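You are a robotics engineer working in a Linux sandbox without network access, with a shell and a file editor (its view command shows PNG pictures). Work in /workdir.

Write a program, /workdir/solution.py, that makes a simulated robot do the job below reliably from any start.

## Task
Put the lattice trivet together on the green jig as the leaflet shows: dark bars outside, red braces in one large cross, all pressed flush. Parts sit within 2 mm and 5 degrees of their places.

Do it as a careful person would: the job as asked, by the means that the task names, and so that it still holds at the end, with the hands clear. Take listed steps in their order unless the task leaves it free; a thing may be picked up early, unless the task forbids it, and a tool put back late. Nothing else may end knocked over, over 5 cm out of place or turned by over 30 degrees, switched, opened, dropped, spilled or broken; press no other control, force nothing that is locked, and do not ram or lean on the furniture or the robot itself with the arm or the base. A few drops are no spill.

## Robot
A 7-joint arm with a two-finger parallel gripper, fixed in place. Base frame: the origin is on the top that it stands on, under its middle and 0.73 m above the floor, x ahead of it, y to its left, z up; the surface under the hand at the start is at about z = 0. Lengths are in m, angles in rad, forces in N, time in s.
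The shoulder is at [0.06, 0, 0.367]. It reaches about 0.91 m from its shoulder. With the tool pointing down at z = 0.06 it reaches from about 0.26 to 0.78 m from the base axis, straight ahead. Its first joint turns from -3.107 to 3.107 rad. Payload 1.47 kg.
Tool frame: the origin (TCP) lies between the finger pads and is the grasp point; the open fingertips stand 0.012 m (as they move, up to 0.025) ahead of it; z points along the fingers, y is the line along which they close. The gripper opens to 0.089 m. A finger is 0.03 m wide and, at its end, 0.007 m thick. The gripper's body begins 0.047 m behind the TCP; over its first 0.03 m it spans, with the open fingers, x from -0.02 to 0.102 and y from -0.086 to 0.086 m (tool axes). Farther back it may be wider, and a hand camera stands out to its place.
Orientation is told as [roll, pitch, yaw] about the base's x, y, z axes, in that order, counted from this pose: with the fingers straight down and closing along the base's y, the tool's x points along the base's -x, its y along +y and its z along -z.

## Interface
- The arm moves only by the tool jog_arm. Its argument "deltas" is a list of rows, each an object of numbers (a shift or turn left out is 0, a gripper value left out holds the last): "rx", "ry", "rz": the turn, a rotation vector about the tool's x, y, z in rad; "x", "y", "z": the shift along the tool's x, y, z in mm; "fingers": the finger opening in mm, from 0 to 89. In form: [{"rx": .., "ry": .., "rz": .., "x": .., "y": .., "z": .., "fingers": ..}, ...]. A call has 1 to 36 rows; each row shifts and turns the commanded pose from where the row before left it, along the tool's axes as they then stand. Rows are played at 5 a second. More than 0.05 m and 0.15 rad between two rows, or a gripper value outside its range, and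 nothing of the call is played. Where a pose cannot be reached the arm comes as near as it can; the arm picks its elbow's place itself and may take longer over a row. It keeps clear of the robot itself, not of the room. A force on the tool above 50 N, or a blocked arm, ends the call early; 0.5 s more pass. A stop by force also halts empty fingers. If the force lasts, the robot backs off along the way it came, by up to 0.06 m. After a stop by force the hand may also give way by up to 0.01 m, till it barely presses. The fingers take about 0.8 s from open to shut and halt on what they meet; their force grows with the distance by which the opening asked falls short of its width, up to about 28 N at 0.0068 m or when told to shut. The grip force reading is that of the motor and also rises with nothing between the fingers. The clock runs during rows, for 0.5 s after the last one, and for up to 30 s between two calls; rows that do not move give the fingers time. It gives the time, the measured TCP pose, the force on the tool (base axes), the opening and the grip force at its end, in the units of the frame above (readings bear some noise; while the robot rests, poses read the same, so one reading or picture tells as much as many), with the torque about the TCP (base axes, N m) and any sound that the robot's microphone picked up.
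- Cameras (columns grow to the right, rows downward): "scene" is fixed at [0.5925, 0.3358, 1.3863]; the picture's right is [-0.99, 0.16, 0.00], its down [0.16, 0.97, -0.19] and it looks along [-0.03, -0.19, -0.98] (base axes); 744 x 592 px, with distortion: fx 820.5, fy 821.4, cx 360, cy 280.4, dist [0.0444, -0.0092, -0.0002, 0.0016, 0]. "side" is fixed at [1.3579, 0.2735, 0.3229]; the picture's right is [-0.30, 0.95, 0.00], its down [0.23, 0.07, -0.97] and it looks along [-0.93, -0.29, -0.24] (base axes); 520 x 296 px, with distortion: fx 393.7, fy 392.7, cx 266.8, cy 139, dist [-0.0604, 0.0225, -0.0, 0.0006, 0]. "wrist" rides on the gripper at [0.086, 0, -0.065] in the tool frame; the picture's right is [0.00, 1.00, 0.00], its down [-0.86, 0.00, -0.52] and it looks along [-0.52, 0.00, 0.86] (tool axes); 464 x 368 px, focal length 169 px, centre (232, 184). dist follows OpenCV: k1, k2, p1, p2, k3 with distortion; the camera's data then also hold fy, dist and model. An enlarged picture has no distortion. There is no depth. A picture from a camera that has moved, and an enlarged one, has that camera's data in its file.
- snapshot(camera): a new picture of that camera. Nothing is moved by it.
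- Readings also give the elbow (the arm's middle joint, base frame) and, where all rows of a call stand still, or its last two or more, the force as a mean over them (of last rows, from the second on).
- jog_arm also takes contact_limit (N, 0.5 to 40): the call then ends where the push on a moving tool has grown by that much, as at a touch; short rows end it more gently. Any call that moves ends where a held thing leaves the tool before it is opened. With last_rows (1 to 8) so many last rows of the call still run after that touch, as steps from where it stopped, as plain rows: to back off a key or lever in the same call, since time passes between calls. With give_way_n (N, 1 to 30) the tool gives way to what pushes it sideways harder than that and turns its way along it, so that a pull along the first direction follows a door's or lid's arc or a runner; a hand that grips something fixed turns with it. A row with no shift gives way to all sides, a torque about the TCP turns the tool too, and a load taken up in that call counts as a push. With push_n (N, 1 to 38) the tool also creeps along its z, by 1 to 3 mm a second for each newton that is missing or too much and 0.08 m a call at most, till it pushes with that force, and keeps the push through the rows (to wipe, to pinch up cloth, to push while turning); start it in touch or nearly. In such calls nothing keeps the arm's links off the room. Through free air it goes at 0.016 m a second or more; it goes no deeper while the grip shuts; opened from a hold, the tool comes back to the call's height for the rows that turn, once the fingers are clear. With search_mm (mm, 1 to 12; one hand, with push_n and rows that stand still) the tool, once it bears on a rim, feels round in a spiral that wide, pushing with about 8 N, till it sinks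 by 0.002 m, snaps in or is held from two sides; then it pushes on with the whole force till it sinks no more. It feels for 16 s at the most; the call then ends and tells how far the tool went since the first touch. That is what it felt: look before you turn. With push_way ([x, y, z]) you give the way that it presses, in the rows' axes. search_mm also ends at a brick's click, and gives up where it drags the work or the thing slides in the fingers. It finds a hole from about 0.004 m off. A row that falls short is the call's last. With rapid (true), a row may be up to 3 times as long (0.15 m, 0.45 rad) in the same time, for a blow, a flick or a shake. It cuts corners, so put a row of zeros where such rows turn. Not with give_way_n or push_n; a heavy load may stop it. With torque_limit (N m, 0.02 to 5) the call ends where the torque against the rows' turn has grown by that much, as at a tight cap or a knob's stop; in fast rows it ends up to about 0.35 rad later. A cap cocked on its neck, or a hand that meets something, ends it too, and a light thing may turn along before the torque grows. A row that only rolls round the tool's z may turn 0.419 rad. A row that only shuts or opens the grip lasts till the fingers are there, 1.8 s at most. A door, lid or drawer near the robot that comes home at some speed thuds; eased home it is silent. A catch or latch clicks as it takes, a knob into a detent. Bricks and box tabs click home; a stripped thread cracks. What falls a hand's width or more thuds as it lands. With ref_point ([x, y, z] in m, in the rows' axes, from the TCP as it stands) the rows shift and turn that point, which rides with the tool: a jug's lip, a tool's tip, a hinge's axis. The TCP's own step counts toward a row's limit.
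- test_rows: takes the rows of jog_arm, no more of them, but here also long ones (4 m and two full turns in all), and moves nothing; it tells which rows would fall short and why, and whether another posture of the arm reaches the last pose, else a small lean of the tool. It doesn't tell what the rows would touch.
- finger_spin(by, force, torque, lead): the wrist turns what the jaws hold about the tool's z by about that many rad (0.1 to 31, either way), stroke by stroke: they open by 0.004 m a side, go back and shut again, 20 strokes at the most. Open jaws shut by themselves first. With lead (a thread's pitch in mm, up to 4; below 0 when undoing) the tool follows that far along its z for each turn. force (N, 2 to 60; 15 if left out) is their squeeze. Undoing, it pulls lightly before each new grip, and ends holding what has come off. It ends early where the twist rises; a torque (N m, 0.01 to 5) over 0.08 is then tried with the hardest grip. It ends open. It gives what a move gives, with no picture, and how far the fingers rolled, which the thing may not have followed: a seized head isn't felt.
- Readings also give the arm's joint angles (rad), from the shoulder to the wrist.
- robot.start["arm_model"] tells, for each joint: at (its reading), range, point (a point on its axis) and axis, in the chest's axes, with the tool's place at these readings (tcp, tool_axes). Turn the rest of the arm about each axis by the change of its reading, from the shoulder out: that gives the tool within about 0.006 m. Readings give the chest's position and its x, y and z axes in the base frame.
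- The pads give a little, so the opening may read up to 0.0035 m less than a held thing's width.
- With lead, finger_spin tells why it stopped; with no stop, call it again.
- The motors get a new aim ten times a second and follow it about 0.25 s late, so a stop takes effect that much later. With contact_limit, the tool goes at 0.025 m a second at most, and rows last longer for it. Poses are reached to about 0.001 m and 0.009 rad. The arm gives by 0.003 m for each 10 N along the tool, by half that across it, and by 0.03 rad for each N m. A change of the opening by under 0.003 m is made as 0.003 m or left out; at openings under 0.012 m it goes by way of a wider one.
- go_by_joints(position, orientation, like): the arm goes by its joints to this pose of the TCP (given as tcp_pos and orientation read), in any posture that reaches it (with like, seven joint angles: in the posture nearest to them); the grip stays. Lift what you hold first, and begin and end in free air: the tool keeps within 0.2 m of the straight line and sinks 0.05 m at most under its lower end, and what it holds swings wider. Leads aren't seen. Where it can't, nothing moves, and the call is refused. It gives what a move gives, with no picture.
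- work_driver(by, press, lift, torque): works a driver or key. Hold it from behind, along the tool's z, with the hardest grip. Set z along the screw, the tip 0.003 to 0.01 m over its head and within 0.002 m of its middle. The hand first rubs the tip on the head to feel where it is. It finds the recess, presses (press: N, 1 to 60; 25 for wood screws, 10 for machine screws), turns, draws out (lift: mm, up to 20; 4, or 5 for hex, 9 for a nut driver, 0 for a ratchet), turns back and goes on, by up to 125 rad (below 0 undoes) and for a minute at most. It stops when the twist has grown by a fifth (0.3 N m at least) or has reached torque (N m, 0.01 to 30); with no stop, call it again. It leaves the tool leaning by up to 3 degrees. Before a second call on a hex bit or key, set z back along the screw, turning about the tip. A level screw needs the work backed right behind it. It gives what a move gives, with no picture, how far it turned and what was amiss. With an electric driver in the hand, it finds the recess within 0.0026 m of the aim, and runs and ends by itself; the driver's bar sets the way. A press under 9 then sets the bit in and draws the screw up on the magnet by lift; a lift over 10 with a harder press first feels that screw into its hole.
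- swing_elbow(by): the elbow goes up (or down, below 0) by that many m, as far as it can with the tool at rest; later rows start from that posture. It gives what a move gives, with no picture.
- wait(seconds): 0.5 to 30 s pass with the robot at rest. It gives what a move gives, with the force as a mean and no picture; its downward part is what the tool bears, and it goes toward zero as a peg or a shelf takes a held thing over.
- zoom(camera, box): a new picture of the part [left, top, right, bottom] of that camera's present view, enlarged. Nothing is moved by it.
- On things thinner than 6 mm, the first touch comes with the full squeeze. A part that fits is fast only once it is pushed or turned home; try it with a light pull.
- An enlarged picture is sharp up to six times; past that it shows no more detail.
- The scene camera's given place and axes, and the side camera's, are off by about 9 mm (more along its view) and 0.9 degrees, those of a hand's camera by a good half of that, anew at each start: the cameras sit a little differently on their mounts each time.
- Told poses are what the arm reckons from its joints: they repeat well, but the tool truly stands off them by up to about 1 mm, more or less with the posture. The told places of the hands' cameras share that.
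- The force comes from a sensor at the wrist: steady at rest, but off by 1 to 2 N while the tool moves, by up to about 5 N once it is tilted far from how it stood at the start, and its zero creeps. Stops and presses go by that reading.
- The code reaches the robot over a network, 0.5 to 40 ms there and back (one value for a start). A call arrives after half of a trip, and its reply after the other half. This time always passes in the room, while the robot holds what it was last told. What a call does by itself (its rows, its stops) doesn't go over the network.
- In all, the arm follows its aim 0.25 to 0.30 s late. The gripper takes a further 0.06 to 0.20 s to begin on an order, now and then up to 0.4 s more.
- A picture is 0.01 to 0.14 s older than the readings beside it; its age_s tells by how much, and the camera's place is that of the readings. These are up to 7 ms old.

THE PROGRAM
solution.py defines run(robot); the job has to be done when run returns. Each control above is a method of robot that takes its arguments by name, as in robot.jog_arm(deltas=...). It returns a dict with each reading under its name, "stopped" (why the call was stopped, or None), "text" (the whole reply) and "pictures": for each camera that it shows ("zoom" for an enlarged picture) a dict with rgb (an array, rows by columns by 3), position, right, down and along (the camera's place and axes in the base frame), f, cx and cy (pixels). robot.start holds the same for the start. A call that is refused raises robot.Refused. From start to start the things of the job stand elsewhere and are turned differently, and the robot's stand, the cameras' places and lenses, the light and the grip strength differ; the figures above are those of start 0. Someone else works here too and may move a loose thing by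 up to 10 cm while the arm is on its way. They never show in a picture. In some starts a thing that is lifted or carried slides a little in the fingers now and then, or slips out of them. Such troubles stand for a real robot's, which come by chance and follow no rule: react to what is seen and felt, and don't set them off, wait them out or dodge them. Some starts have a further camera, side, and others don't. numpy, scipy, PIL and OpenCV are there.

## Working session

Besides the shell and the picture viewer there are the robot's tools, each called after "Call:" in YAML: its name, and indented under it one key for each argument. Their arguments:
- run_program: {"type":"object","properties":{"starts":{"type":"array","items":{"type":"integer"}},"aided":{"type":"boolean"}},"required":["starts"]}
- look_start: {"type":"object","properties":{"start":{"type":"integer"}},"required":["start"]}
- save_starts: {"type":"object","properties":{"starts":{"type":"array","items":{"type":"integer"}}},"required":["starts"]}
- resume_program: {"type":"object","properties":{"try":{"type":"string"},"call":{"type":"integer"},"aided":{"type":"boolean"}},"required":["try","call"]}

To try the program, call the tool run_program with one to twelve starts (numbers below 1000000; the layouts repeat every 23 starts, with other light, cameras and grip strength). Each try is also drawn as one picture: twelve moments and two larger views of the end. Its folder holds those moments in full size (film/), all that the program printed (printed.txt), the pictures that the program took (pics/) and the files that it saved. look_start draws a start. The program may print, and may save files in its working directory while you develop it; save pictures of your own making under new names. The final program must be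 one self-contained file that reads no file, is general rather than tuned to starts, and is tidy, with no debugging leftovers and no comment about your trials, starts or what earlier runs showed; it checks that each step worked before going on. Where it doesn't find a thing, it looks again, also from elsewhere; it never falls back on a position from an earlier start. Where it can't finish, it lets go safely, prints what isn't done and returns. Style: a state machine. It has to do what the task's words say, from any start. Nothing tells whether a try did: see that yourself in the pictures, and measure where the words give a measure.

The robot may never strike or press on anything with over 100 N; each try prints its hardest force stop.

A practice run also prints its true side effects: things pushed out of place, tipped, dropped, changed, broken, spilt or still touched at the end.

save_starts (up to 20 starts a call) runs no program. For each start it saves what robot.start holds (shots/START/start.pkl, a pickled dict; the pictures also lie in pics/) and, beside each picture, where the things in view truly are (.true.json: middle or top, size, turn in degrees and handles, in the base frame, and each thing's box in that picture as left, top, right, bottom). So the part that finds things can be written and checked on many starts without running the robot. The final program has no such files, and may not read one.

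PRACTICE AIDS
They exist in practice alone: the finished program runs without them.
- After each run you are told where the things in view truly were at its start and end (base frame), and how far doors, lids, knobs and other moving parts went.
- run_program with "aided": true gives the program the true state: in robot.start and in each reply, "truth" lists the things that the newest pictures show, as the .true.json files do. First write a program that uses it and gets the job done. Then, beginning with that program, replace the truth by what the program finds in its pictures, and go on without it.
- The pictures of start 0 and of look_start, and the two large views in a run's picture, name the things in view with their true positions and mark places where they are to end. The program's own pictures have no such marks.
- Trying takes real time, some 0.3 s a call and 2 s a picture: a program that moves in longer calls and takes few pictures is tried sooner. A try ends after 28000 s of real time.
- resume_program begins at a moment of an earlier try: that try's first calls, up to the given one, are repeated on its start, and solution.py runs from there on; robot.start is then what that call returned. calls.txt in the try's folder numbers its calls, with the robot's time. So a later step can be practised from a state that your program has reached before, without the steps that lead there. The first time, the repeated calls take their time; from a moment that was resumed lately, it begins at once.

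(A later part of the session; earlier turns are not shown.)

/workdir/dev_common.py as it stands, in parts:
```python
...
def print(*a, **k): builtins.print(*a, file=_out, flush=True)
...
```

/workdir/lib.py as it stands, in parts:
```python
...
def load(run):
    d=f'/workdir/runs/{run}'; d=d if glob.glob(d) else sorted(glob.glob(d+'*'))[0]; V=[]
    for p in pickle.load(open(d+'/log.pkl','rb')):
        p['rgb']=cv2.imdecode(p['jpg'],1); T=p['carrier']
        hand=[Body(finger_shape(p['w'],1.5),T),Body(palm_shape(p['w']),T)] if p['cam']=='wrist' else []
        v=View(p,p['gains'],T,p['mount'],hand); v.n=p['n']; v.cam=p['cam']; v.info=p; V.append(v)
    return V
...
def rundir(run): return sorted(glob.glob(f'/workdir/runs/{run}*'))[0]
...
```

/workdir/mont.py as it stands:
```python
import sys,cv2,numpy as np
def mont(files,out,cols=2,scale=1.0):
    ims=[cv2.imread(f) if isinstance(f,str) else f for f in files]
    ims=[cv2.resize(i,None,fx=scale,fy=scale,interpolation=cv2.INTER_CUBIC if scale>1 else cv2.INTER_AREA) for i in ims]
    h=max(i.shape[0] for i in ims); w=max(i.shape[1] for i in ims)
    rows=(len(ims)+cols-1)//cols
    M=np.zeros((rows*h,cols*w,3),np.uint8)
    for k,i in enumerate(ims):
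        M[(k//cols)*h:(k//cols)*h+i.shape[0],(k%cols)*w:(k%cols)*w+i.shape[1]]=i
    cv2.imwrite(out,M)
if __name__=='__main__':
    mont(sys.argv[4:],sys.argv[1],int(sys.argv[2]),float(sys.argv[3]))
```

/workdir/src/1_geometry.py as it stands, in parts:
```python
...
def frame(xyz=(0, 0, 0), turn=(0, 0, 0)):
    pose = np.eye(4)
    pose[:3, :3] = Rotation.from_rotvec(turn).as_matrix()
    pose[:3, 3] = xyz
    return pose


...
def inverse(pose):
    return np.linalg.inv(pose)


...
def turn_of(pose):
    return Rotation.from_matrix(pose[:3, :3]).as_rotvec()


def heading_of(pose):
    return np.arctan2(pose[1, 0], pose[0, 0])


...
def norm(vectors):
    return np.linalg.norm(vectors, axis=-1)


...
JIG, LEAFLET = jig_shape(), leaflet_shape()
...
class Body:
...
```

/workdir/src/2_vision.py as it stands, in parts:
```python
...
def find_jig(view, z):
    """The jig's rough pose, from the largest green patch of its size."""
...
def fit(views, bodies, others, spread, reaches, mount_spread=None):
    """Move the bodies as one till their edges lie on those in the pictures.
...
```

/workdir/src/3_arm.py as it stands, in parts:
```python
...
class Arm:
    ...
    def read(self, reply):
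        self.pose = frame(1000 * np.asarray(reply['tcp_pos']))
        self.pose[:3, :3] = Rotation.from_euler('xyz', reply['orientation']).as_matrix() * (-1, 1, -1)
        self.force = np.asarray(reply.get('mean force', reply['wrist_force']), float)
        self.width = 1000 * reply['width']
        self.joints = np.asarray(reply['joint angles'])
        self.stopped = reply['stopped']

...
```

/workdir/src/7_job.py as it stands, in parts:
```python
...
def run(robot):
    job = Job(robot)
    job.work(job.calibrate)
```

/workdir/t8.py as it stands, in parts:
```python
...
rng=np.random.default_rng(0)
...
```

View /workdir/pics/a.png

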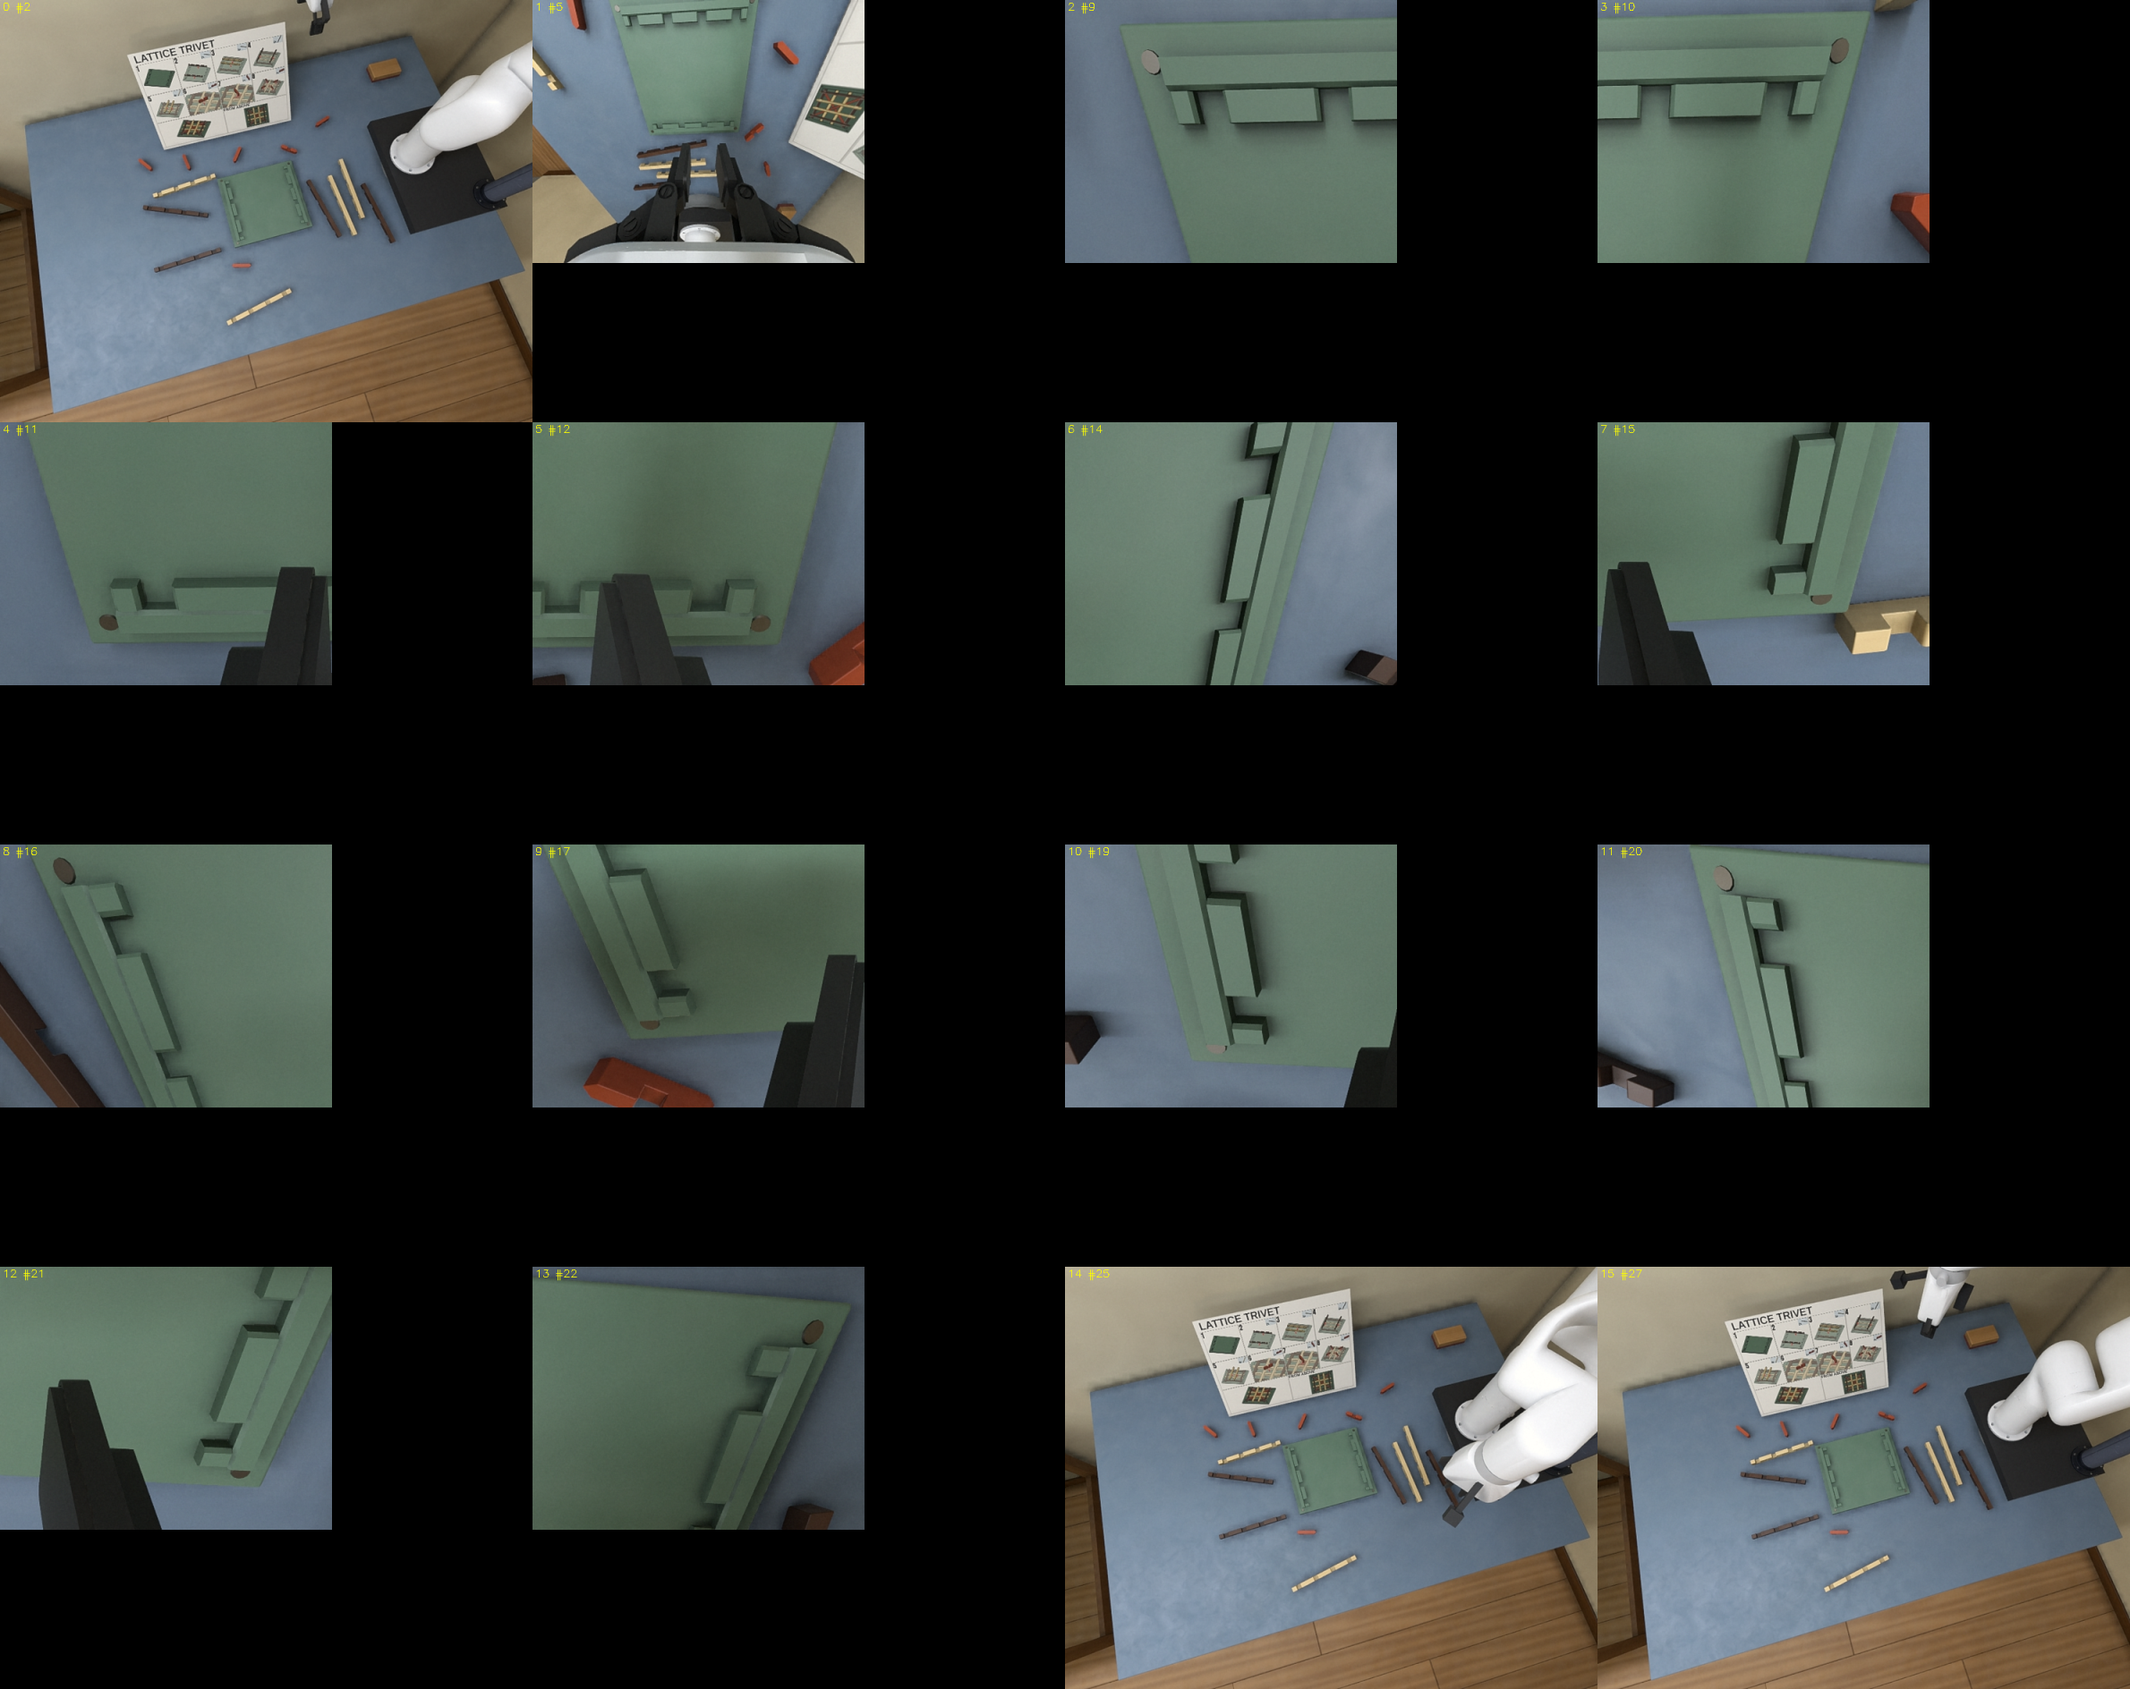

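```bash
cd /workdir && cat > t19.py <<'EOF'
exec(open('lib.py').read())
V=load('032_start69')
def views():
    V=load('032_start69'); return V
v=V[1]; z=12.227
p0=find_jig(v,z); print('rough',p0[:3,3],heading_of(p0))
for reaches,ms in (((10,6,3,2,1.2,.8,.8),(5,5,5,.015,.015,.015)),((10,10,6,6,3,2,1.2,.8,.8),(5,5,5,.015,.015,.015)),((16,10,6,3,2,1.2,.8,.8),(5,5,5,.015,.015,.015)),((20,14,10,6,3,2,1.2,.8,.8),(5,5,5,.015,.015,.015))):
    W=views()[2:14]; m0=W[0].mount.copy(); jig=Body(JIG,p0.copy(),'green')
    s=fit(W,[jig],[],(10,10,.1,.001,.001,.05),reaches,ms)
    print(reaches,round(s,2),jig.place,heading_of(jig.pose),(W[0].mount-m0)[:3,3],turn_of(inverse(m0)@W[0].mount))
    s=fit(W,[jig],[],(10,10,.1,.001,.001,.05),reaches,ms)
    print('   again',round(s,2),jig.place,heading_of(jig.pose),(W[0].mount-m0)[:3,3],turn_of(inverse(m0)@W[0].mount))
EOF
python3 t19.py; grep -h "    jig " runs/0[123][0-9]*/log.txt | sed 's/.*\] \[\(.*\)\] \[\(.*\)\]$/\1 | \2/' | sort -u | awk '{n=sqrt($1*$1+$2*$2+$3*$3); printf "%.1f ", n}' ; echo; grep "    jig " runs/*start46/log.txt runs/*start0/log.txt runs/*start23/log.txt | tail -3
```

```text
rough [507.5    -5.     12.227] 3.141592653589793
(10, 6, 3, 2, 1.2, 0.8, 0.8) 0.52 [509.447  -7.005  12.229] -3.137583841521604 [2.841 3.722 1.645] [-0.009 -0.003 -0.004]
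   again 0.52 [509.476  -6.993  12.23 ] -3.13744463296592 [3.004 4.04  1.686] [-0.01  -0.004 -0.005]
(10, 10, 6, 6, 3, 2, 1.2, 0.8, 0.8) 0.52 [509.447  -7.005  12.229] -3.1375821541715174 [2.84  3.725 1.644] [-0.009 -0.003 -0.004]
   again 0.52 [509.477  -6.994  12.23 ] -3.137447302076306 [3.008 4.045 1.688] [-0.01  -0.004 -0.005]
(16, 10, 6, 3, 2, 1.2, 0.8, 0.8) 0.94 [500.136   1.927  12.228] 3.1412418363883727 [-6.238 -4.119  1.68 ] [-0.011 -0.007 -0.002]
   again 0.95 [500.136   1.927  12.228] 3.1414176040748316 [-6.234 -4.134  1.688] [-0.011 -0.007 -0.002]
(20, 14, 10, 6, 3, 2, 1.2, 0.8, 0.8) 0.94 [500.136   1.927  12.228] 3.1412426439434737 [-6.238 -4.119  1.68 ] [-0.011 -0.007 -0.002]
   again 0.95 [500.136   1.927  12.228] 3.1414178781428537 [-6.234 -4.134  1.688] [-0.011 -0.007 -0.002]
12.9 13.0 13.0 15.1 15.1 5.3 4.4 4.6 3.2 3.3 5.2 5.3 5.3 6.0 3.0 3.1 3.2 4.2 4.2 4.2 7.6 7.6 7.7 9.9 9.9 9.8 7.0 8.0 8.0 8.1 6.9 7.8 6.5 6.8 5.7 5.9 3.2 3.2 5.4 5.3 3.2 3.3 3.3 5.4 7.6 3.7 3.7 3.8 4.7 4.6 4.7 5.0 13.6 13.8 13.8 7.4 8.5 10.6 10.9 11.5 11.5 5.9 7.9 8.1 5.0 
runs/016_start46/log.txt:    jig 0.9231069476971117 [499.499   2.06   11.923] [ 0.    -0.     0.001] [-2.13   0.764 -4.822] [ 0.009 -0.006 -0.004]
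runs/017_start46/log.txt:    jig 0.9153335934451814 [499.457   2.044  11.923] [ 0.     0.    -3.141] [-2.314  0.815 -4.831] [ 0.01  -0.006 -0.004]
runs/028_start46/log.txt:    jig 0.9288784681516217 [499.558   1.956  12.023] [ 0.     0.    -3.142] [-2.115  0.726 -4.918] [ 0.009 -0.006 -0.003]grep: runs/*start0/log.txt: No such file or directory
grep: runs/*start23/log.txt: No such file or directory
```

```bash
cd /workdir && cat > t20.py <<'EOF'
exec(open('lib.py').read())
import copy,os
from multiprocessing import Pool
runs={}
for d in sorted(glob.glob('runs/0[123][0-9]_*')):
    if d>='runs/017' and os.path.exists(d+'/log.pkl') and 'STATE calibrate' in open(d+'/log.txt').read(200): runs[d.split('_')[1]]=d[5:]
def job(run):
    V=load(run); i=[k for k,v in enumerate(V) if v.cam=='wrist'][0]; W=V[i+1:i+13]
    z=[float(l.split('[')[1].split(']')[0].split()[2]) for l in open(rundir(run)+'/log.txt') if l.startswith('    jig')][0]
    m0=W[0].mount.copy(); out=[]; rng=np.random.default_rng(int(run.split('start')[1]))
    def go(m,reaches):
        V[i].mount=m; p0=find_jig(V[i],z)
        if p0 is None: return -1,None,None
        for w in W: w.mount=m.copy()
        jig=Body(JIG,p0.copy(),'green'); s=fit(W,[jig],[],(10,10,.1,.001,.001,.05),reaches,(5,5,5,.015,.015,.015)); return s,jig,W[0].mount
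    s,jig,mt=go(m0,(20,14,10,6,3,2,1.2,.8,.8)); out.append(round(s,2))
    for k in range(3):
        d=rng.normal(size=3); m=mt@frame(d/norm(d)*17,rng.normal(size=3)*.009)
        out.append([round(go(m,r)[0],2) for r in ((10,6,3,2,1.2,.8,.8),(20,14,10,6,3,2,1.2,.8,.8),(32,22,15,10,6,3,2,1.2,.8,.8))])
    return run,out
with Pool(6) as p:
    for r in p.imap(job,list(runs.values())): print(*r,flush=True)
EOF
nproc; OMP_NUM_THREADS=1 timeout 560 python3 t20.py 2>&1 | sed 's/np.float64//g'
```

```text
2
017_start10 [(0.93), [(0.27), (0.92), (0.92)], [(0.35), (0.93), (0.93)], [(0.93), (0.93), (0.93)]]
017_start25 [(0.93), [(0.38), (0.93), (0.93)], [(0.93), (0.93), (0.93)], [(0.6), (0.93), (0.93)]]
017_start26 [(0.92), [(0.62), (0.92), (0.92)], [(0.92), (0.92), (0.92)], [(0.39), (0.93), (0.93)]]
017_start27 [(0.91), [(0.57), (0.92), (0.92)], [(0.33), (0.92), (0.92)], [(0.57), (0.91), (0.91)]]
017_start29 [(0.94), [(0.56), (0.95), (0.95)], [(0.94), (0.94), (0.94)], [(0.55), (0.94), (0.94)]]
017_start34 [(0.92), [(0.92), (0.92), (0.92)], [(0.55), (0.92), (0.92)], [(0.92), (0.92), (0.92)]]
028_start46 [(0.93), [(0.52), (0.93), (0.93)], [(0.93), (0.93), (0.93)], [(0.52), (0.93), (0.93)]]
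023_start47 [(0.89), [(0.89), (0.89), (0.89)], [(0.23), (0.89), (0.89)], [(0.89), (0.89), (0.89)]]
023_start49 [(0.93), [(0.54), (0.93), (0.93)], [(0.93), (0.93), (0.93)], [(0.55), (0.93), (0.93)]]
028_start51 [(0.94), [(0.55), (0.94), (0.94)], [(0.32), (0.94), (0.94)], [(0.59), (0.94), (0.94)]]
028_start53 [(0.93), [(0.93), (0.93), (0.93)], [(0.62), (0.93), (0.93)], [(0.26), (0.93), (0.93)]]
028_start54 [(0.95), [(0.95), (0.95), (0.95)], [(0.95), (0.95), (0.95)], [(0.54), (0.95), (0.95)]]
028_start55 [(0.9), [(0.55), (0.9), (0.9)], [(0.54), (0.91), (0.91)], [(0.9), (0.9), (0.9)]]
028_start48 [(0.92), [(0.66), (0.92), (0.92)], [(0.57), (0.92), (0.92)], [(0.22), (0.93), (0.93)]]
028_start50 [(0.94), [(0.94), (0.94), (0.94)], [(0.54), (0.94), (0.94)], [(0.94), (0.94), (0.94)]]
028_start56 [(0.92), [(0.92), (0.92), (0.92)], [(0.21), (0.93), (0.93)], [(0.51), (0.92), (0.92)]]
028_start57 [(0.92), [-1, -1, -1], [(0.41), (0.91), (0.91)], [(0.29), (0.91), (0.92)]]
028_start52 [(0.93), [(0.56), (0.93), (0.93)], [(0.92), (0.92), (0.92)], [(0.92), (0.92), (0.92)]]
023_start58 [(0.94), [(0.38), (0.94), (0.94)], [(0.57), (0.94), (0.94)], [(0.44), (0.93), (0.93)]]
032_start69 [(0.94), [(0.94), (0.94), (0.94)], [(0.52), (0.94), (0.94)], [(0.52), (0.94), (0.94)]]
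032_start71 [(0.94), [(0.94), (0.94), (0.94)], [(0.54), (0.94), (0.94)], [(0.42), (0.94), (0.94)]]
032_start72 [(0.94), [(0.63), (0.94), (0.94)], [(0.55), (0.94), (0.94)], [(0.52), (0.94), (0.94)]]
032_start73 [(0.89), [(0.54), (0.89), (0.89)], [(0.5), (0.88), (0.88)], [(0.54), (0.89), (0.89)]]
032_start75 [(0.92), [(0.55), (0.91), (0.91)], [(0.92), (0.92), (0.92)], [(0.93), (0.93), (0.93)]]
032_start77 [(0.94), [(0.94), (0.94), (0.94)], [(0.94), (0.94), (0.94)], [(0.94), (0.94), (0.94)]]
032_start78 [(0.93), [(0.58), (0.93), (0.93)], [(0.93), (0.93), (0.93)], [(0.93), (0.93), (0.93)]]
032_start80 [(0.93), [(0.34), (0.93), (0.93)], [-1, -1, -1], [-1, -1, -1]]
```

```bash
cd /workdir && python3 - <<'EOF'
import glob,re
for f in sorted(glob.glob('runs/0*/log.txt')):
    L=open(f).read().split('\n')
    for i,l in enumerate(L):
        if l.startswith('    rolled'):
            g=next(m for m in L[i::-1] if m.startswith('    grasp'))
            t=next((m for m in L[i:i-8:-1] if m.startswith('    touch')),'')
            n=next((m for m in L[i:i+30] if m.startswith('    id')),'')
            r=l.split()
            print(f[5:16],' '.join(g.split()[1:9]),'|',' '.join(t.split()[1:]),'|',r[1][:5],r[2][:5],' '.join(r[3:]),'|',' '.join(n.split()))
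EOF
cat tail_roll.py
```

```text
017_start25 [570.264 -0.778 34.322 1.577 0.96 0.006] 43 [ |  | 1.344 [-0.0 0.383 -0.924 11.705] | id light [ 470.4 -395.7 6.1] [0.213 0.017 0.109 0.134]
017_start25 [570.191 -0.775 34.245 1.577 0.96 0.006] 43 [-0.043 |  | 0.480 [-0. 0.387 -0.922 11.627] | id light [ 471.3 -395. 6.3] [0.196 0.011 0.099 0.128]
017_start25 [570.231 -0.773 34.57 1.581 0.96 0.01 ] 43 |  | 1.473 [-0.0 0.39 -0.921 10.83 ] | id light [ 479. -386.2 5.4] [0.126 0.146 0.006 0.212]
017_start29 [603.076 -0.593 23.942 1.564 0. 0. ] 64 |  | 3.487 [ 0.004 -0.368 -0.93 9.29 ] | id red [ 546.3 -359.2 5. ] [0.062 0.304 0.115 0.32 0.016 0.28 ]
017_start46 [410.025 0.494 34.24 1.582 0.96 0.011] 43 [ |  | 1.945 [-0.0 -0.394 -0.919 11.08 ] | id dark [419.3 199.9 5.9] [0.281 0.214 0.194 0.076]
017_start46 [411.158 0.497 34.021 1.577 0.96 0.006] 43 [-0.048 |  | 0.608 [-0.0 -0.388 -0.922 11.677] | id dark [418.8 201.8 5.8] [0.286 0.22 0.2 0.084]
017_start46 [411.434 0.507 33.785 1.56 0.96 -0.011] 43 [ |  | 0.825 [ 0.002 -0.386 -0.923 11.913] | id dark [416.1 206.7 5.9] [0.285 0.215 0.194 0.074]
017_start46 [411.569 0.515 34.018 1.543 0.96 -0.026] 43 [ |  | 0.945 [ 0.002 -0.39 -0.921 11.972] | id dark [413.8 210. 5.7] [0.278 0.213 0.19 0.072]
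017_start46 [411.184 0.525 33.901 1.528 0.959 -0.041] 43 [ |  | 0.864 [ 0.002 -0.389 -0.921 11.497] | id dark [412.2 212.8 5.8] [0.274 0.211 0.189 0.069]
017_start46 [411.207 0.533 34.013 1.517 0.959 -0.051] 43 [ |  | 1.245 [ 0.002 -0.385 -0.923 11.223] | id dark [411.5 213.9 5.9] [0.273 0.207 0.187 0.065]
017_start46 [411.101 0.536 34.055 1.509 0.958 -0.059] 43 [ |  | 1.564 [ 0.002 -0.392 -0.92 11.797] | id dark [410.9 215.3 5.8] [0.268 0.212 0.182 0.067]
017_start46 [411.327 0.539 33.988 1.501 0.958 -0.067] 43 [ |  | 2.064 [ 0.002 -0.39 -0.921 11.579] | id dark [409.6 217.4 5.8] [0.274 0.212 0.187 0.069]
017_start46 [411.261 0.545 33.999 1.495 0.957 -0.073] 43 [ |  | 0.661 [ 0.005 -0.385 -0.923 11.564] | id dark [409.2 217.9 5.8] [0.284 0.215 0.196 0.079]
017_start46 [412.128 0.548 34.046 1.498 0.957 -0.07 ] 43 |  | 1.436 [-0.0 -0.39 -0.921 11.367] | id dark [408.6 220. 5.9] [0.276 0.214 0.19 0.07 ]
017_start46 [411.849 0.552 33.806 1.496 0.957 -0.072] 43 [-0.109 |  | 1.146 [-0.0 -0.396 -0.918 11.288] | id dark [407.5 221.6 6. ] [0.283 0.212 0.195 0.073]
018_start46 [410.025 0.494 34.24 1.582 0.96 0.011] 43 [ |  | 0.620 [-0. -0.39 -0.921 12.178] | 
019_start46 [410.063 0.587 32.418 1.588 1.1 0.019] 43 [ | [-0.804 0.855 -0.607] True | -0.08 0.371 [-0. -0.393 -0.92 9.553] True | id dark [388.7 245.6 5.8] [0.57 0.355 0.021 0.257]
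019_start46 [410.814 0.577 32.255 1.595 1.1 0.027] 43 [ | [-0.347 0.766 -0.476] True | 0.132 1.338 [-0.003 -0.393 -0.92 10.063] True | id dark [392.7 241.5 5.8] [0.134 0.345 0.018 0.252]
019_start46 [410.218 0.639 32.371 -1.599 -1.1 0.031] 43 [-0.006 | [ 1.308 -0.789 -0.352] True | -0.42 0.312 [ 0.004 0.393 -0.92 9.598] True | id dark [400.5 229. 5.9] [0.14 0.261 0.022 0.299]
019_start46 [409.06 0.573 32.185 1.598 1.1 0.03 ] 43 | [0.763 0.389 0.143] True | -0.38 1.684 [-0. -0.395 -0.919 9.257] True | id dark [393.6 239.4 5.8] [0.139 0.348 0.025 0.25 ]
020_start47 [330.397 -0.044 23.759 1.522 0. 0. ] 43 | [-0.317 -0.613 0.281] True | -0.61 4.881 [0.001 0.366 0.931 9.317] True | id dark [387.5 -42.7 5.6] [0.064 0.223 0.176 0.326]
020_start47 [330.078 -0.214 32.716 1.593 1.1 0.024] 43 [ | [-0.14 0.043 -0.352] True | -1.25 0.913 [-0.004 0.386 -0.922 9.056] True | id light [384.2 -52. 5.7] [0.171 0.166 0.048 0.241]
020_start47 [490.268 -0.526 20.586 -1.538 0. 0. ] 62 | [ 0.276 -0.714 0.226] True | -0.65 4.816 [ 0.004 -0.361 0.933 8.919] True | id red [ 500.5 -219.4 5. ] [0.124 0.296 0.06 0.223 0.16 0.333]
020_start49 [410.32 0.463 23.861 -1.531 0. 0. ] 43 | [-0.287 -0.018 0.253] True | -0.52 5.630 [ 0.003 -0.363 0.932 9.712] True | id dark [412.9 210.8 5.5] [0.07 0.181 0.164 0.291]
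020_start49 [397.93 0.375 20.341 -2.334 0. 0. ] 62 | [ 0.568 -0.621 0.458] True | -0.18 4.655 [-0.002 -0.359 0.933 9.44 ] True | id red [441.6 167.9 5.3] [0.085 0.299 0.021 0.343 0.121 0.221]
020_start49 [451.466 0.365 20.434 -1.525 0. 0. ] 62 | [0.579 0.467 0.328] True | -0.13 4.879 [-0.001 0.361 -0.933 9.472] True | id red [471.6 184. 5.3] [0.016 0.25 0.073 0.281 0.053 0.265]
020_start51 [490.203 -1.401 23.886 1.531 0. 0. ] 43 | [-0.038 -0.497 0.468] True | 0.587 7.080 [ 0.005 0.365 0.931 10.846] True | id light [ 110.5 -488.3 5.5] [0.009 0.213 0.131 0.123]
020_start51 [530.049 -1.52 32.619 -1.584 -1.1 0.015] 43 [-0. | [-1.214 -0.987 -0.838] True | -0.10 0.436 [ 0.003 0.39 -0.921 10.017] True | id dark [ 66.2 -530.7 5.3] [0.142 0.181 0.01 0.264]
020_start53 [329.072 -0.473 20.131 -1.528 0. 0. ] 62 | [0.451 0.013 0.581] True | -0.54 4.840 [ 0.003 -0.361 0.933 8.796] True | id red [ 363.2 -126.6 5. ] [0.085 0.297 0.021 0.343 0.124 0.224]
020_start53 [328.803 -0.472 20.007 -1.521 0. 0. ] 62 | [ 0.103 -0.27 0.664] True | -0.72 4.768 [-0.001 0.357 -0.934 8.575] True | id red [ 363.4 -126.8 4.9] [0.013 0.249 0.073 0.3 0.051 0.265]
020_start53 [571.075 -0.45 20.116 -1.551 0. 0. ] 62 | [ 0.172 -0.574 0.483] True | -0.61 5.718 [-0.005 0.362 -0.932 8.79 ] True | id red [ 588.1 -220.9 4.9] [0.033 0.234 0.096 0.252 0.074 0.27 ]
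020_start54 [531.797 0.272 20.294 -1.537 0. 0. ] 62 | [-0.009 -0.414 0.486] True | -0.75 4.825 [-0.002 0.359 0.933 8.674] True | id red [561.6 172.3 4.9] [0.024 0.232 0.083 0.279 0.063 0.251]
020_start55 [370.07 -0.179 31.918 1.59 1.1 0.021] 43 [-0. | [ 0.834 0.397 -0.232] True | -0.63 1.011 [ 0.005 0.394 -0.919 8.999] True | id dark [431.3 -46.6 5.5] [0.144 0.251 0.026 0.351]
021_start47 [490.268 -0.526 20.586 -1.538 0. 0. ] 62 | [ 0.226 -0.185 0.282] True | -0.93 4.790 [-0.001 -0.365 0.931 8.592] True | id red [ 501.3 -218.4 5.1] [0.125 0.299 0.062 0.23 0.162 0.342]
021_start47 [331.605 -0.442 19.934 -1.523 0. 0. ] 62 | [0.958 0.016 0.56 ] True | -1.36 3.653 [-0.001 0.359 -0.933 8.146] True | id red [ 369.6 -119.5 5.2] [0.012 0.247 0.074 0.28 0.052 0.261]
021_start47 [330.397 -0.342 20.586 -1.522 0. 0. ] 62 | [-0.326 -0.747 0.933] True | -0.43 5.882 [0.002 0.361 0.933 9.093] True | id red [377.6 -88.3 5.1] [0.012 0.253 0.072 0.268 0.051 0.301]
021_start48 [447.106 -0.543 20.592 1.523 0. 0. ] 62 | [ 0.262 -1.013 0.518] True | -1.20 3.701 [-0.004 0.36 0.933 8.667] True | id red [ 424.2 -256.9 5.5] [0.102 0.288 0.034 0.324 0.141 0.216]
021_start50 [491.988 0.371 20.378 -1.532 0. 0. ] 62 | [0.325 0.091 0.018] True | -0.42 4.853 [-0.002 0.361 0.933 9.203] True | id red [504.1 206.8 5.1] [0.016 0.225 0.075 0.267 0.052 0.245]
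021_start50 [529.495 0.275 20.484 -1.534 0. 0. ] 62 | [0.668 0.316 0.121] True | -0.17 5.478 [-0.002 0.363 0.932 9.465] True | id red [562.2 168.1 5.2] [0.011 0.251 0.073 0.265 0.049 0.298]
021_start54 [370.07 0.683 32.617 1.59 1.1 0.021] 43 [ | [-0.457 0.759 -0.327] True | -0.56 0.491 [-0.002 0.391 -0.92 9.461] True | id dark [333.6 248.4 5.1] [0.153 0.178 0.025 0.279]
021_start54 [533.303 0.274 19.907 -1.527 0. 0. ] 62 | [0.143 0.34 0.422] True | -0.50 4.360 [-0.001 0.359 0.933 8.901] True | id red [565.6 168.4 5.1] [0.09 0.3 0.025 0.226 0.127 0.338]
021_start56 [331.473 -0.471 19.873 -1.53 0. 0. ] 62 | [0.51 0.095 0.458] True | -0.31 4.663 [ 0.001 -0.359 0.933 9.091] True | id red [ 363.6 -127.2 5.1] [0.086 0.29 0.022 0.336 0.122 0.219]
023_start49 [531.106 0.272 20.367 -1.534 0. 0. ] 62 | [0.302 0.633 0.191] True | -1.04 4.820 [-0. 0.365 0.931 8.548] True | id red [562.6 172.6 5.1] [0.022 0.229 0.081 0.268 0.06 0.247]
023_start49 [530.248 0.272 20.689 -1.54 0. 0. ] 62 | [0.325 0.557 0.011] True | -0.42 4.288 [-0. 0.358 0.934 9.163] True | id red [560.4 173.7 5.1] [0.022 0.226 0.078 0.276 0.059 0.244]
023_start50 [530.248 0.535 20.69 1.54 0. 0. ] 62 | [ 0.394 0.401 -0.23 ] True | -0.43 5.503 [ 0.001 -0.363 0.932 9.174] True | id red [533.6 245. 5.3] [0.094 0.285 0.029 0.214 0.13 0.326]
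023_start50 [398.709 0.376 20.69 -2.327 0. 0. ] 62 | [ 0.356 -0.183 0.005] True | -0.80 4.882 [ 0.001 0.363 -0.932 8.813] True | id red [441.5 170.4 5.2] [0.061 0.29 0.115 0.28 0.013 0.308]
023_start50 [450.292 0.368 20.69 -1.535 0. 0. ] 62 | [0.599 0.514 0.11 ] True | -0.49 5.049 [-0.003 0.361 0.933 9.156] True | id red [467. 192.7 5.1] [0.016 0.228 0.074 0.276 0.053 0.251]
023_start55 [610.215 -0.687 19.789 -1.544 0. 0. ] 62 | [ 0.382 0.075 -0.058] True | -1.15 4.079 [ 0.001 0.361 -0.933 7.554] True | id red [ 548.4 -365.6 4.3] [0.009 0.256 0.071 0.306 0.049 0.27 ]
023_start55 [612.734 -0.786 19.21 -1.535 0. 0. ] 62 | [ 0.543 -0.287 0.046] True | -1.24 4.384 [-0.001 0.362 -0.932 7.471] True | id red [ 511.5 -413.8 4.4] [0.014 0.254 0.073 0.3 0.052 0.263]
023_start56 [330.397 0.029 20.492 1.522 0. 0. ] 62 | [ 0.507 -0.441 0.257] True | -0.12 4.294 [ 0.003 -0.358 -0.934 9.339] True | id red [390. -15.4 5.1] [0.072 0.286 0.126 0.325 0.023 0.294]
023_start57 [490.268 0.487 20.29 -1.538 0. 0. ] 62 | [ 0.821 -0.201 -0.017] True | -0.46 4.822 [ 0.002 0.361 -0.932 8.763] True | id red [482.3 251.2 4.9] [0.026 0.252 0.086 0.301 0.064 0.268]
023_start57 [610.215 0.394 20.29 -1.544 0. 0. ] 62 | [-0.207 0.601 0.064] True | -0.53 3.935 [-0.002 0.36 -0.933 8.694] True | id red [613.8 257.9 4.9] [0.025 0.259 0.082 0.286 0.064 0.272]
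023_start58 [530.248 -0.906 20.889 -1.54 0. 0. ] 62 | [ 0.367 -0.365 0.181] True | -0.34 5.588 [0.001 0.365 0.931 9.49 ] True | id red [ 407.6 -402.6 5.5] [0.111 0.316 0.047 0.246 0.148 0.359]
023_start58 [450.292 -0.54 20.889 1.535 0. 0. ] 62 | [ 0.539 -0.164 0.287] True | -0.32 4.709 [ 0.008 0.362 -0.932 9.634] True | id red [ 431.1 -258.1 5.4] [0.098 0.303 0.152 0.318 0.05 0.282]
023_start58 [450.292 -0.54 20.889 1.535 0. 0. ] 62 | [ 1.234 -0.235 0.382] True | -0.42 6.206 [ 0.006 0.368 -0.93 9.513] True | id red [ 433.7 -252.7 5.5] [0.019 0.26 0.081 0.303 0.057 0.274]
023_start58 [329.504 -0.021 20.374 1.518 0. 0. ] 62 | [ 0.33 -0.279 0.293] True | -0.39 4.152 [-0.001 0.357 0.934 9.409] True | id red [388.3 -32.5 5.4] [0.041 0.262 0.107 0.278 0.077 0.322]
023_start58 [318.751 0.26 20.889 2.32 0. 0. ] 62 | [ 0.297 0.669 -0.145] True | -0.49 5.910 [-0.001 0.366 -0.931 9.317] True | id red [389. 68.6 5.5] [0.05 0.266 0.107 0.303 0.092 0.282]
028_start46 [490.268 0.737 23.56 1.538 0. 0. ] 43 | [ 0.343 -0.463 0.178] True | -0.87 5.693 [-0.001 -0.363 0.932 8.852] True | id dark [440.9 308.1 6. ] [0.028 0.34 0.14 0.242]
028_start48 [570.045 -0.762 33.019 -1.583 -1.1 0.014] 43 [ | [0.791 0.449 0.211] True | 0.267 3.210 [-0.004 -0.39 -0.921 10.891] True | id light [ 461.1 -407.8 6.3] [0.15 0.22 0.023 0.131]
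028_start48 [451.208 -0.54 20.47 1.535 0. 0. ] 62 | [ 0.693 -0.202 0.598] True | -0.97 4.305 [-0.004 -0.361 -0.932 8.904] True | id red [ 429.2 -256.1 5.4] [0.083 0.281 0.131 0.258 0.032 0.326]
028_start48 [330.397 -0.026 20.89 1.522 0. 0. ] 62 | [0.713 0.469 0.398] True | -0.69 5.308 [-0.004 0.366 -0.931 9.203] True | id red [388.2 -33.7 5.6] [0.04 0.267 0.096 0.306 0.078 0.281]
028_start48 [330.397 -0.026 20.89 1.522 0. 0. ] 62 | [-0.155 0.76 0.747] True | -0.75 5.248 [0.002 0.362 0.932 9.082] True | id red [388.5 -33.9 5.5] [0.026 0.265 0.089 0.278 0.067 0.316]
028_start51 [610.215 -1.307 20.489 1.544 0. 0. ] 62 | [ 0.218 -0.833 0.325] True | 0.013 5.595 [-0.001 -0.363 -0.932 9.433] True | id red [ 190.3 -598.3 5. ] [0.062 0.267 0.115 0.252 0.016 0.297]
028_start52 [450.742 -0.678 20.349 1.531 0. 0. ] 62 | [ 0.921 -0.674 0.444] True | -0.75 4.669 [-0.005 0.361 0.933 8.86 ] True | id red [ 394.7 -302.4 5.1] [0.01 0.25 0.07 0.265 0.05 0.297]
028_start53 [358.728 -0.352 20.387 -2.324 0. 0. ] 62 | [ 0.535 -0.462 0.407] True | 0.281 4.623 [ 0.003 0.359 -0.933 9.64 ] True | id red [ 418.2 -111.6 4.9] [0.012 0.246 0.072 0.286 0.052 0.262]
028_start54 [530.767 0.271 20.072 -1.531 0. 0. ] 62 | [ 0.235 -0.134 0.519] True | -0.16 5.150 [ 0.002 0.362 -0.932 9.263] True | id red [563.3 165.7 5. ] [0.016 0.25 0.075 0.284 0.054 0.263]
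028_start55 [610.215 -0.787 19.888 -1.544 0. 0. ] 62 | [ 0.535 -0.035 0.392] True | 4.378 10.14 [-0.004 0.37 -0.929 13.269] True | id red [ 512. -410.4 4.4] [0.077 0.275 0.134 0.309 0.025 0.255]
028_start56 [330.397 0.029 20.492 1.522 0. 0. ] 62 | [0.057 0.332 0.161] True | 0.103 5.439 [ 0.002 0.36 -0.933 9.535] True | id red [390.7 -16.5 5.2] [0.072 0.292 0.127 0.279 0.026 0.323]
028_start56 [327.746 -0.473 20.068 -1.533 0. 0. ] 62 | [0.648 0.143 0.62 ] True | -0.33 5.301 [-0.005 0.364 -0.931 9.185] True | id red [ 363. -126.8 5. ] [0.009 0.244 0.069 0.29 0.047 0.26 ]
028_start56 [329.565 -0.475 20.02 -1.535 0. 0. ] 62 | [ 0.795 -0.258 0.298] True | -0.17 4.144 [-0.001 0.356 -0.935 9.22 ] True | id red [ 364.4 -128.9 5. ] [0.01 0.245 0.072 0.294 0.049 0.26 ]
028_start57 [610.215 0.393 20.29 -1.544 0. 0. ] 62 | [0.557 0.63 0.337] True | -0.17 4.594 [ 0.004 -0.36 -0.933 9.094] True | id red [614.4 259.4 4.8] [0.069 0.301 0.124 0.319 0.028 0.28 ]
032_start72 [450.057 0.488 32.618 1.587 1.1 0.018] 43 [ | [-0.169 0.084 -0.021] True | 0.589 2.484 [-0.005 -0.388 -0.922 10.904] True | id light [455.2 219.3 6.5] [0.236 0.175 0.14 0.039]
032_start72 [450.057 0.588 32.618 1.587 1.1 0.018] 43 [-0. | [ 0.05 0.941 -0.861] True | -1.45 0.140 [-0.011 -0.39 -0.921 9.45 ] True | id light [432.7 257.4 6.2] [0.235 0.183 0.154 0.055]
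032_start72 [453.077 0.589 31.856 1.589 1.1 0.02 ] 43 | [0.167 0.144 0.591] True | 0.366 2.432 [-0.007 -0.389 -0.921 10.877] True | id light [433.1 258.4 6.2] [0.236 0.19 0.144 0.052]
032_start72 [454.029 0.59 32.113 1.607 1.099 0.039] 43 [-0.151 | [-0.494 1.001 0.026] True | -0.32 0.637 [-0.004 -0.389 -0.921 9.897] True | id light [434.7 259.7 6.4] [0.241 0.193 0.14 0.056]
032_start72 [450.057 0.488 32.618 1.587 1.1 0.018] 43 [ | [-0.194 1.024 -0.659] True | -0.71 0.706 [-0.01 -0.39 -0.921 10.089] True | id light [449.7 229.6 5.8] [0.153 0.258 0.035 0.162]
032_start75 [490.268 -0.685 20.688 1.538 0. 0. ] 62 | [0.205 0.078 0.227] True | -0.34 5.567 [ 0.002 -0.363 -0.932 9.292] True | id red [ 424.1 -331.2 5.2] [0.058 0.291 0.113 0.311 0.013 0.266]
032_start77 [530.248 0.274 20.59 -1.54 0. 0. ] 62 | [-0.372 0.186 0.346] True | -0.03 5.769 [ 0.003 0.362 -0.932 9.519] True | id red [564.2 167.2 5.1] [0.011 0.243 0.07 0.28 0.05 0.257]
_lg = Handler.let_go
def let_go(self, opening, retreat=APPROACH):
    if ROLLING:
        p = self.carried
        def snap(): self.arm.look('wrist', section(p, -40, 40), 10); self.arm.look('wrist', section(p, 60, 98), 16); self.arm.look('wrist', section(p, -98, -60), 16)
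        snap(); self.arm.set_fingers(opening); snap(); self.held = None
        self.arm.travel(self.arm.aim @ frame((0, 0, -5)), step=2.0); snap()
        self.arm.travel(self.arm.aim @ frame((0, 0, -20)), step=5.0); snap()
    else: _lg(self, opening, retreat)
Handler.let_go = let_go
ROLLING = False
def main(job, state):
    global ROLLING
    while state != job.roll_over: state = state()
    ROLLING = True; state()
```

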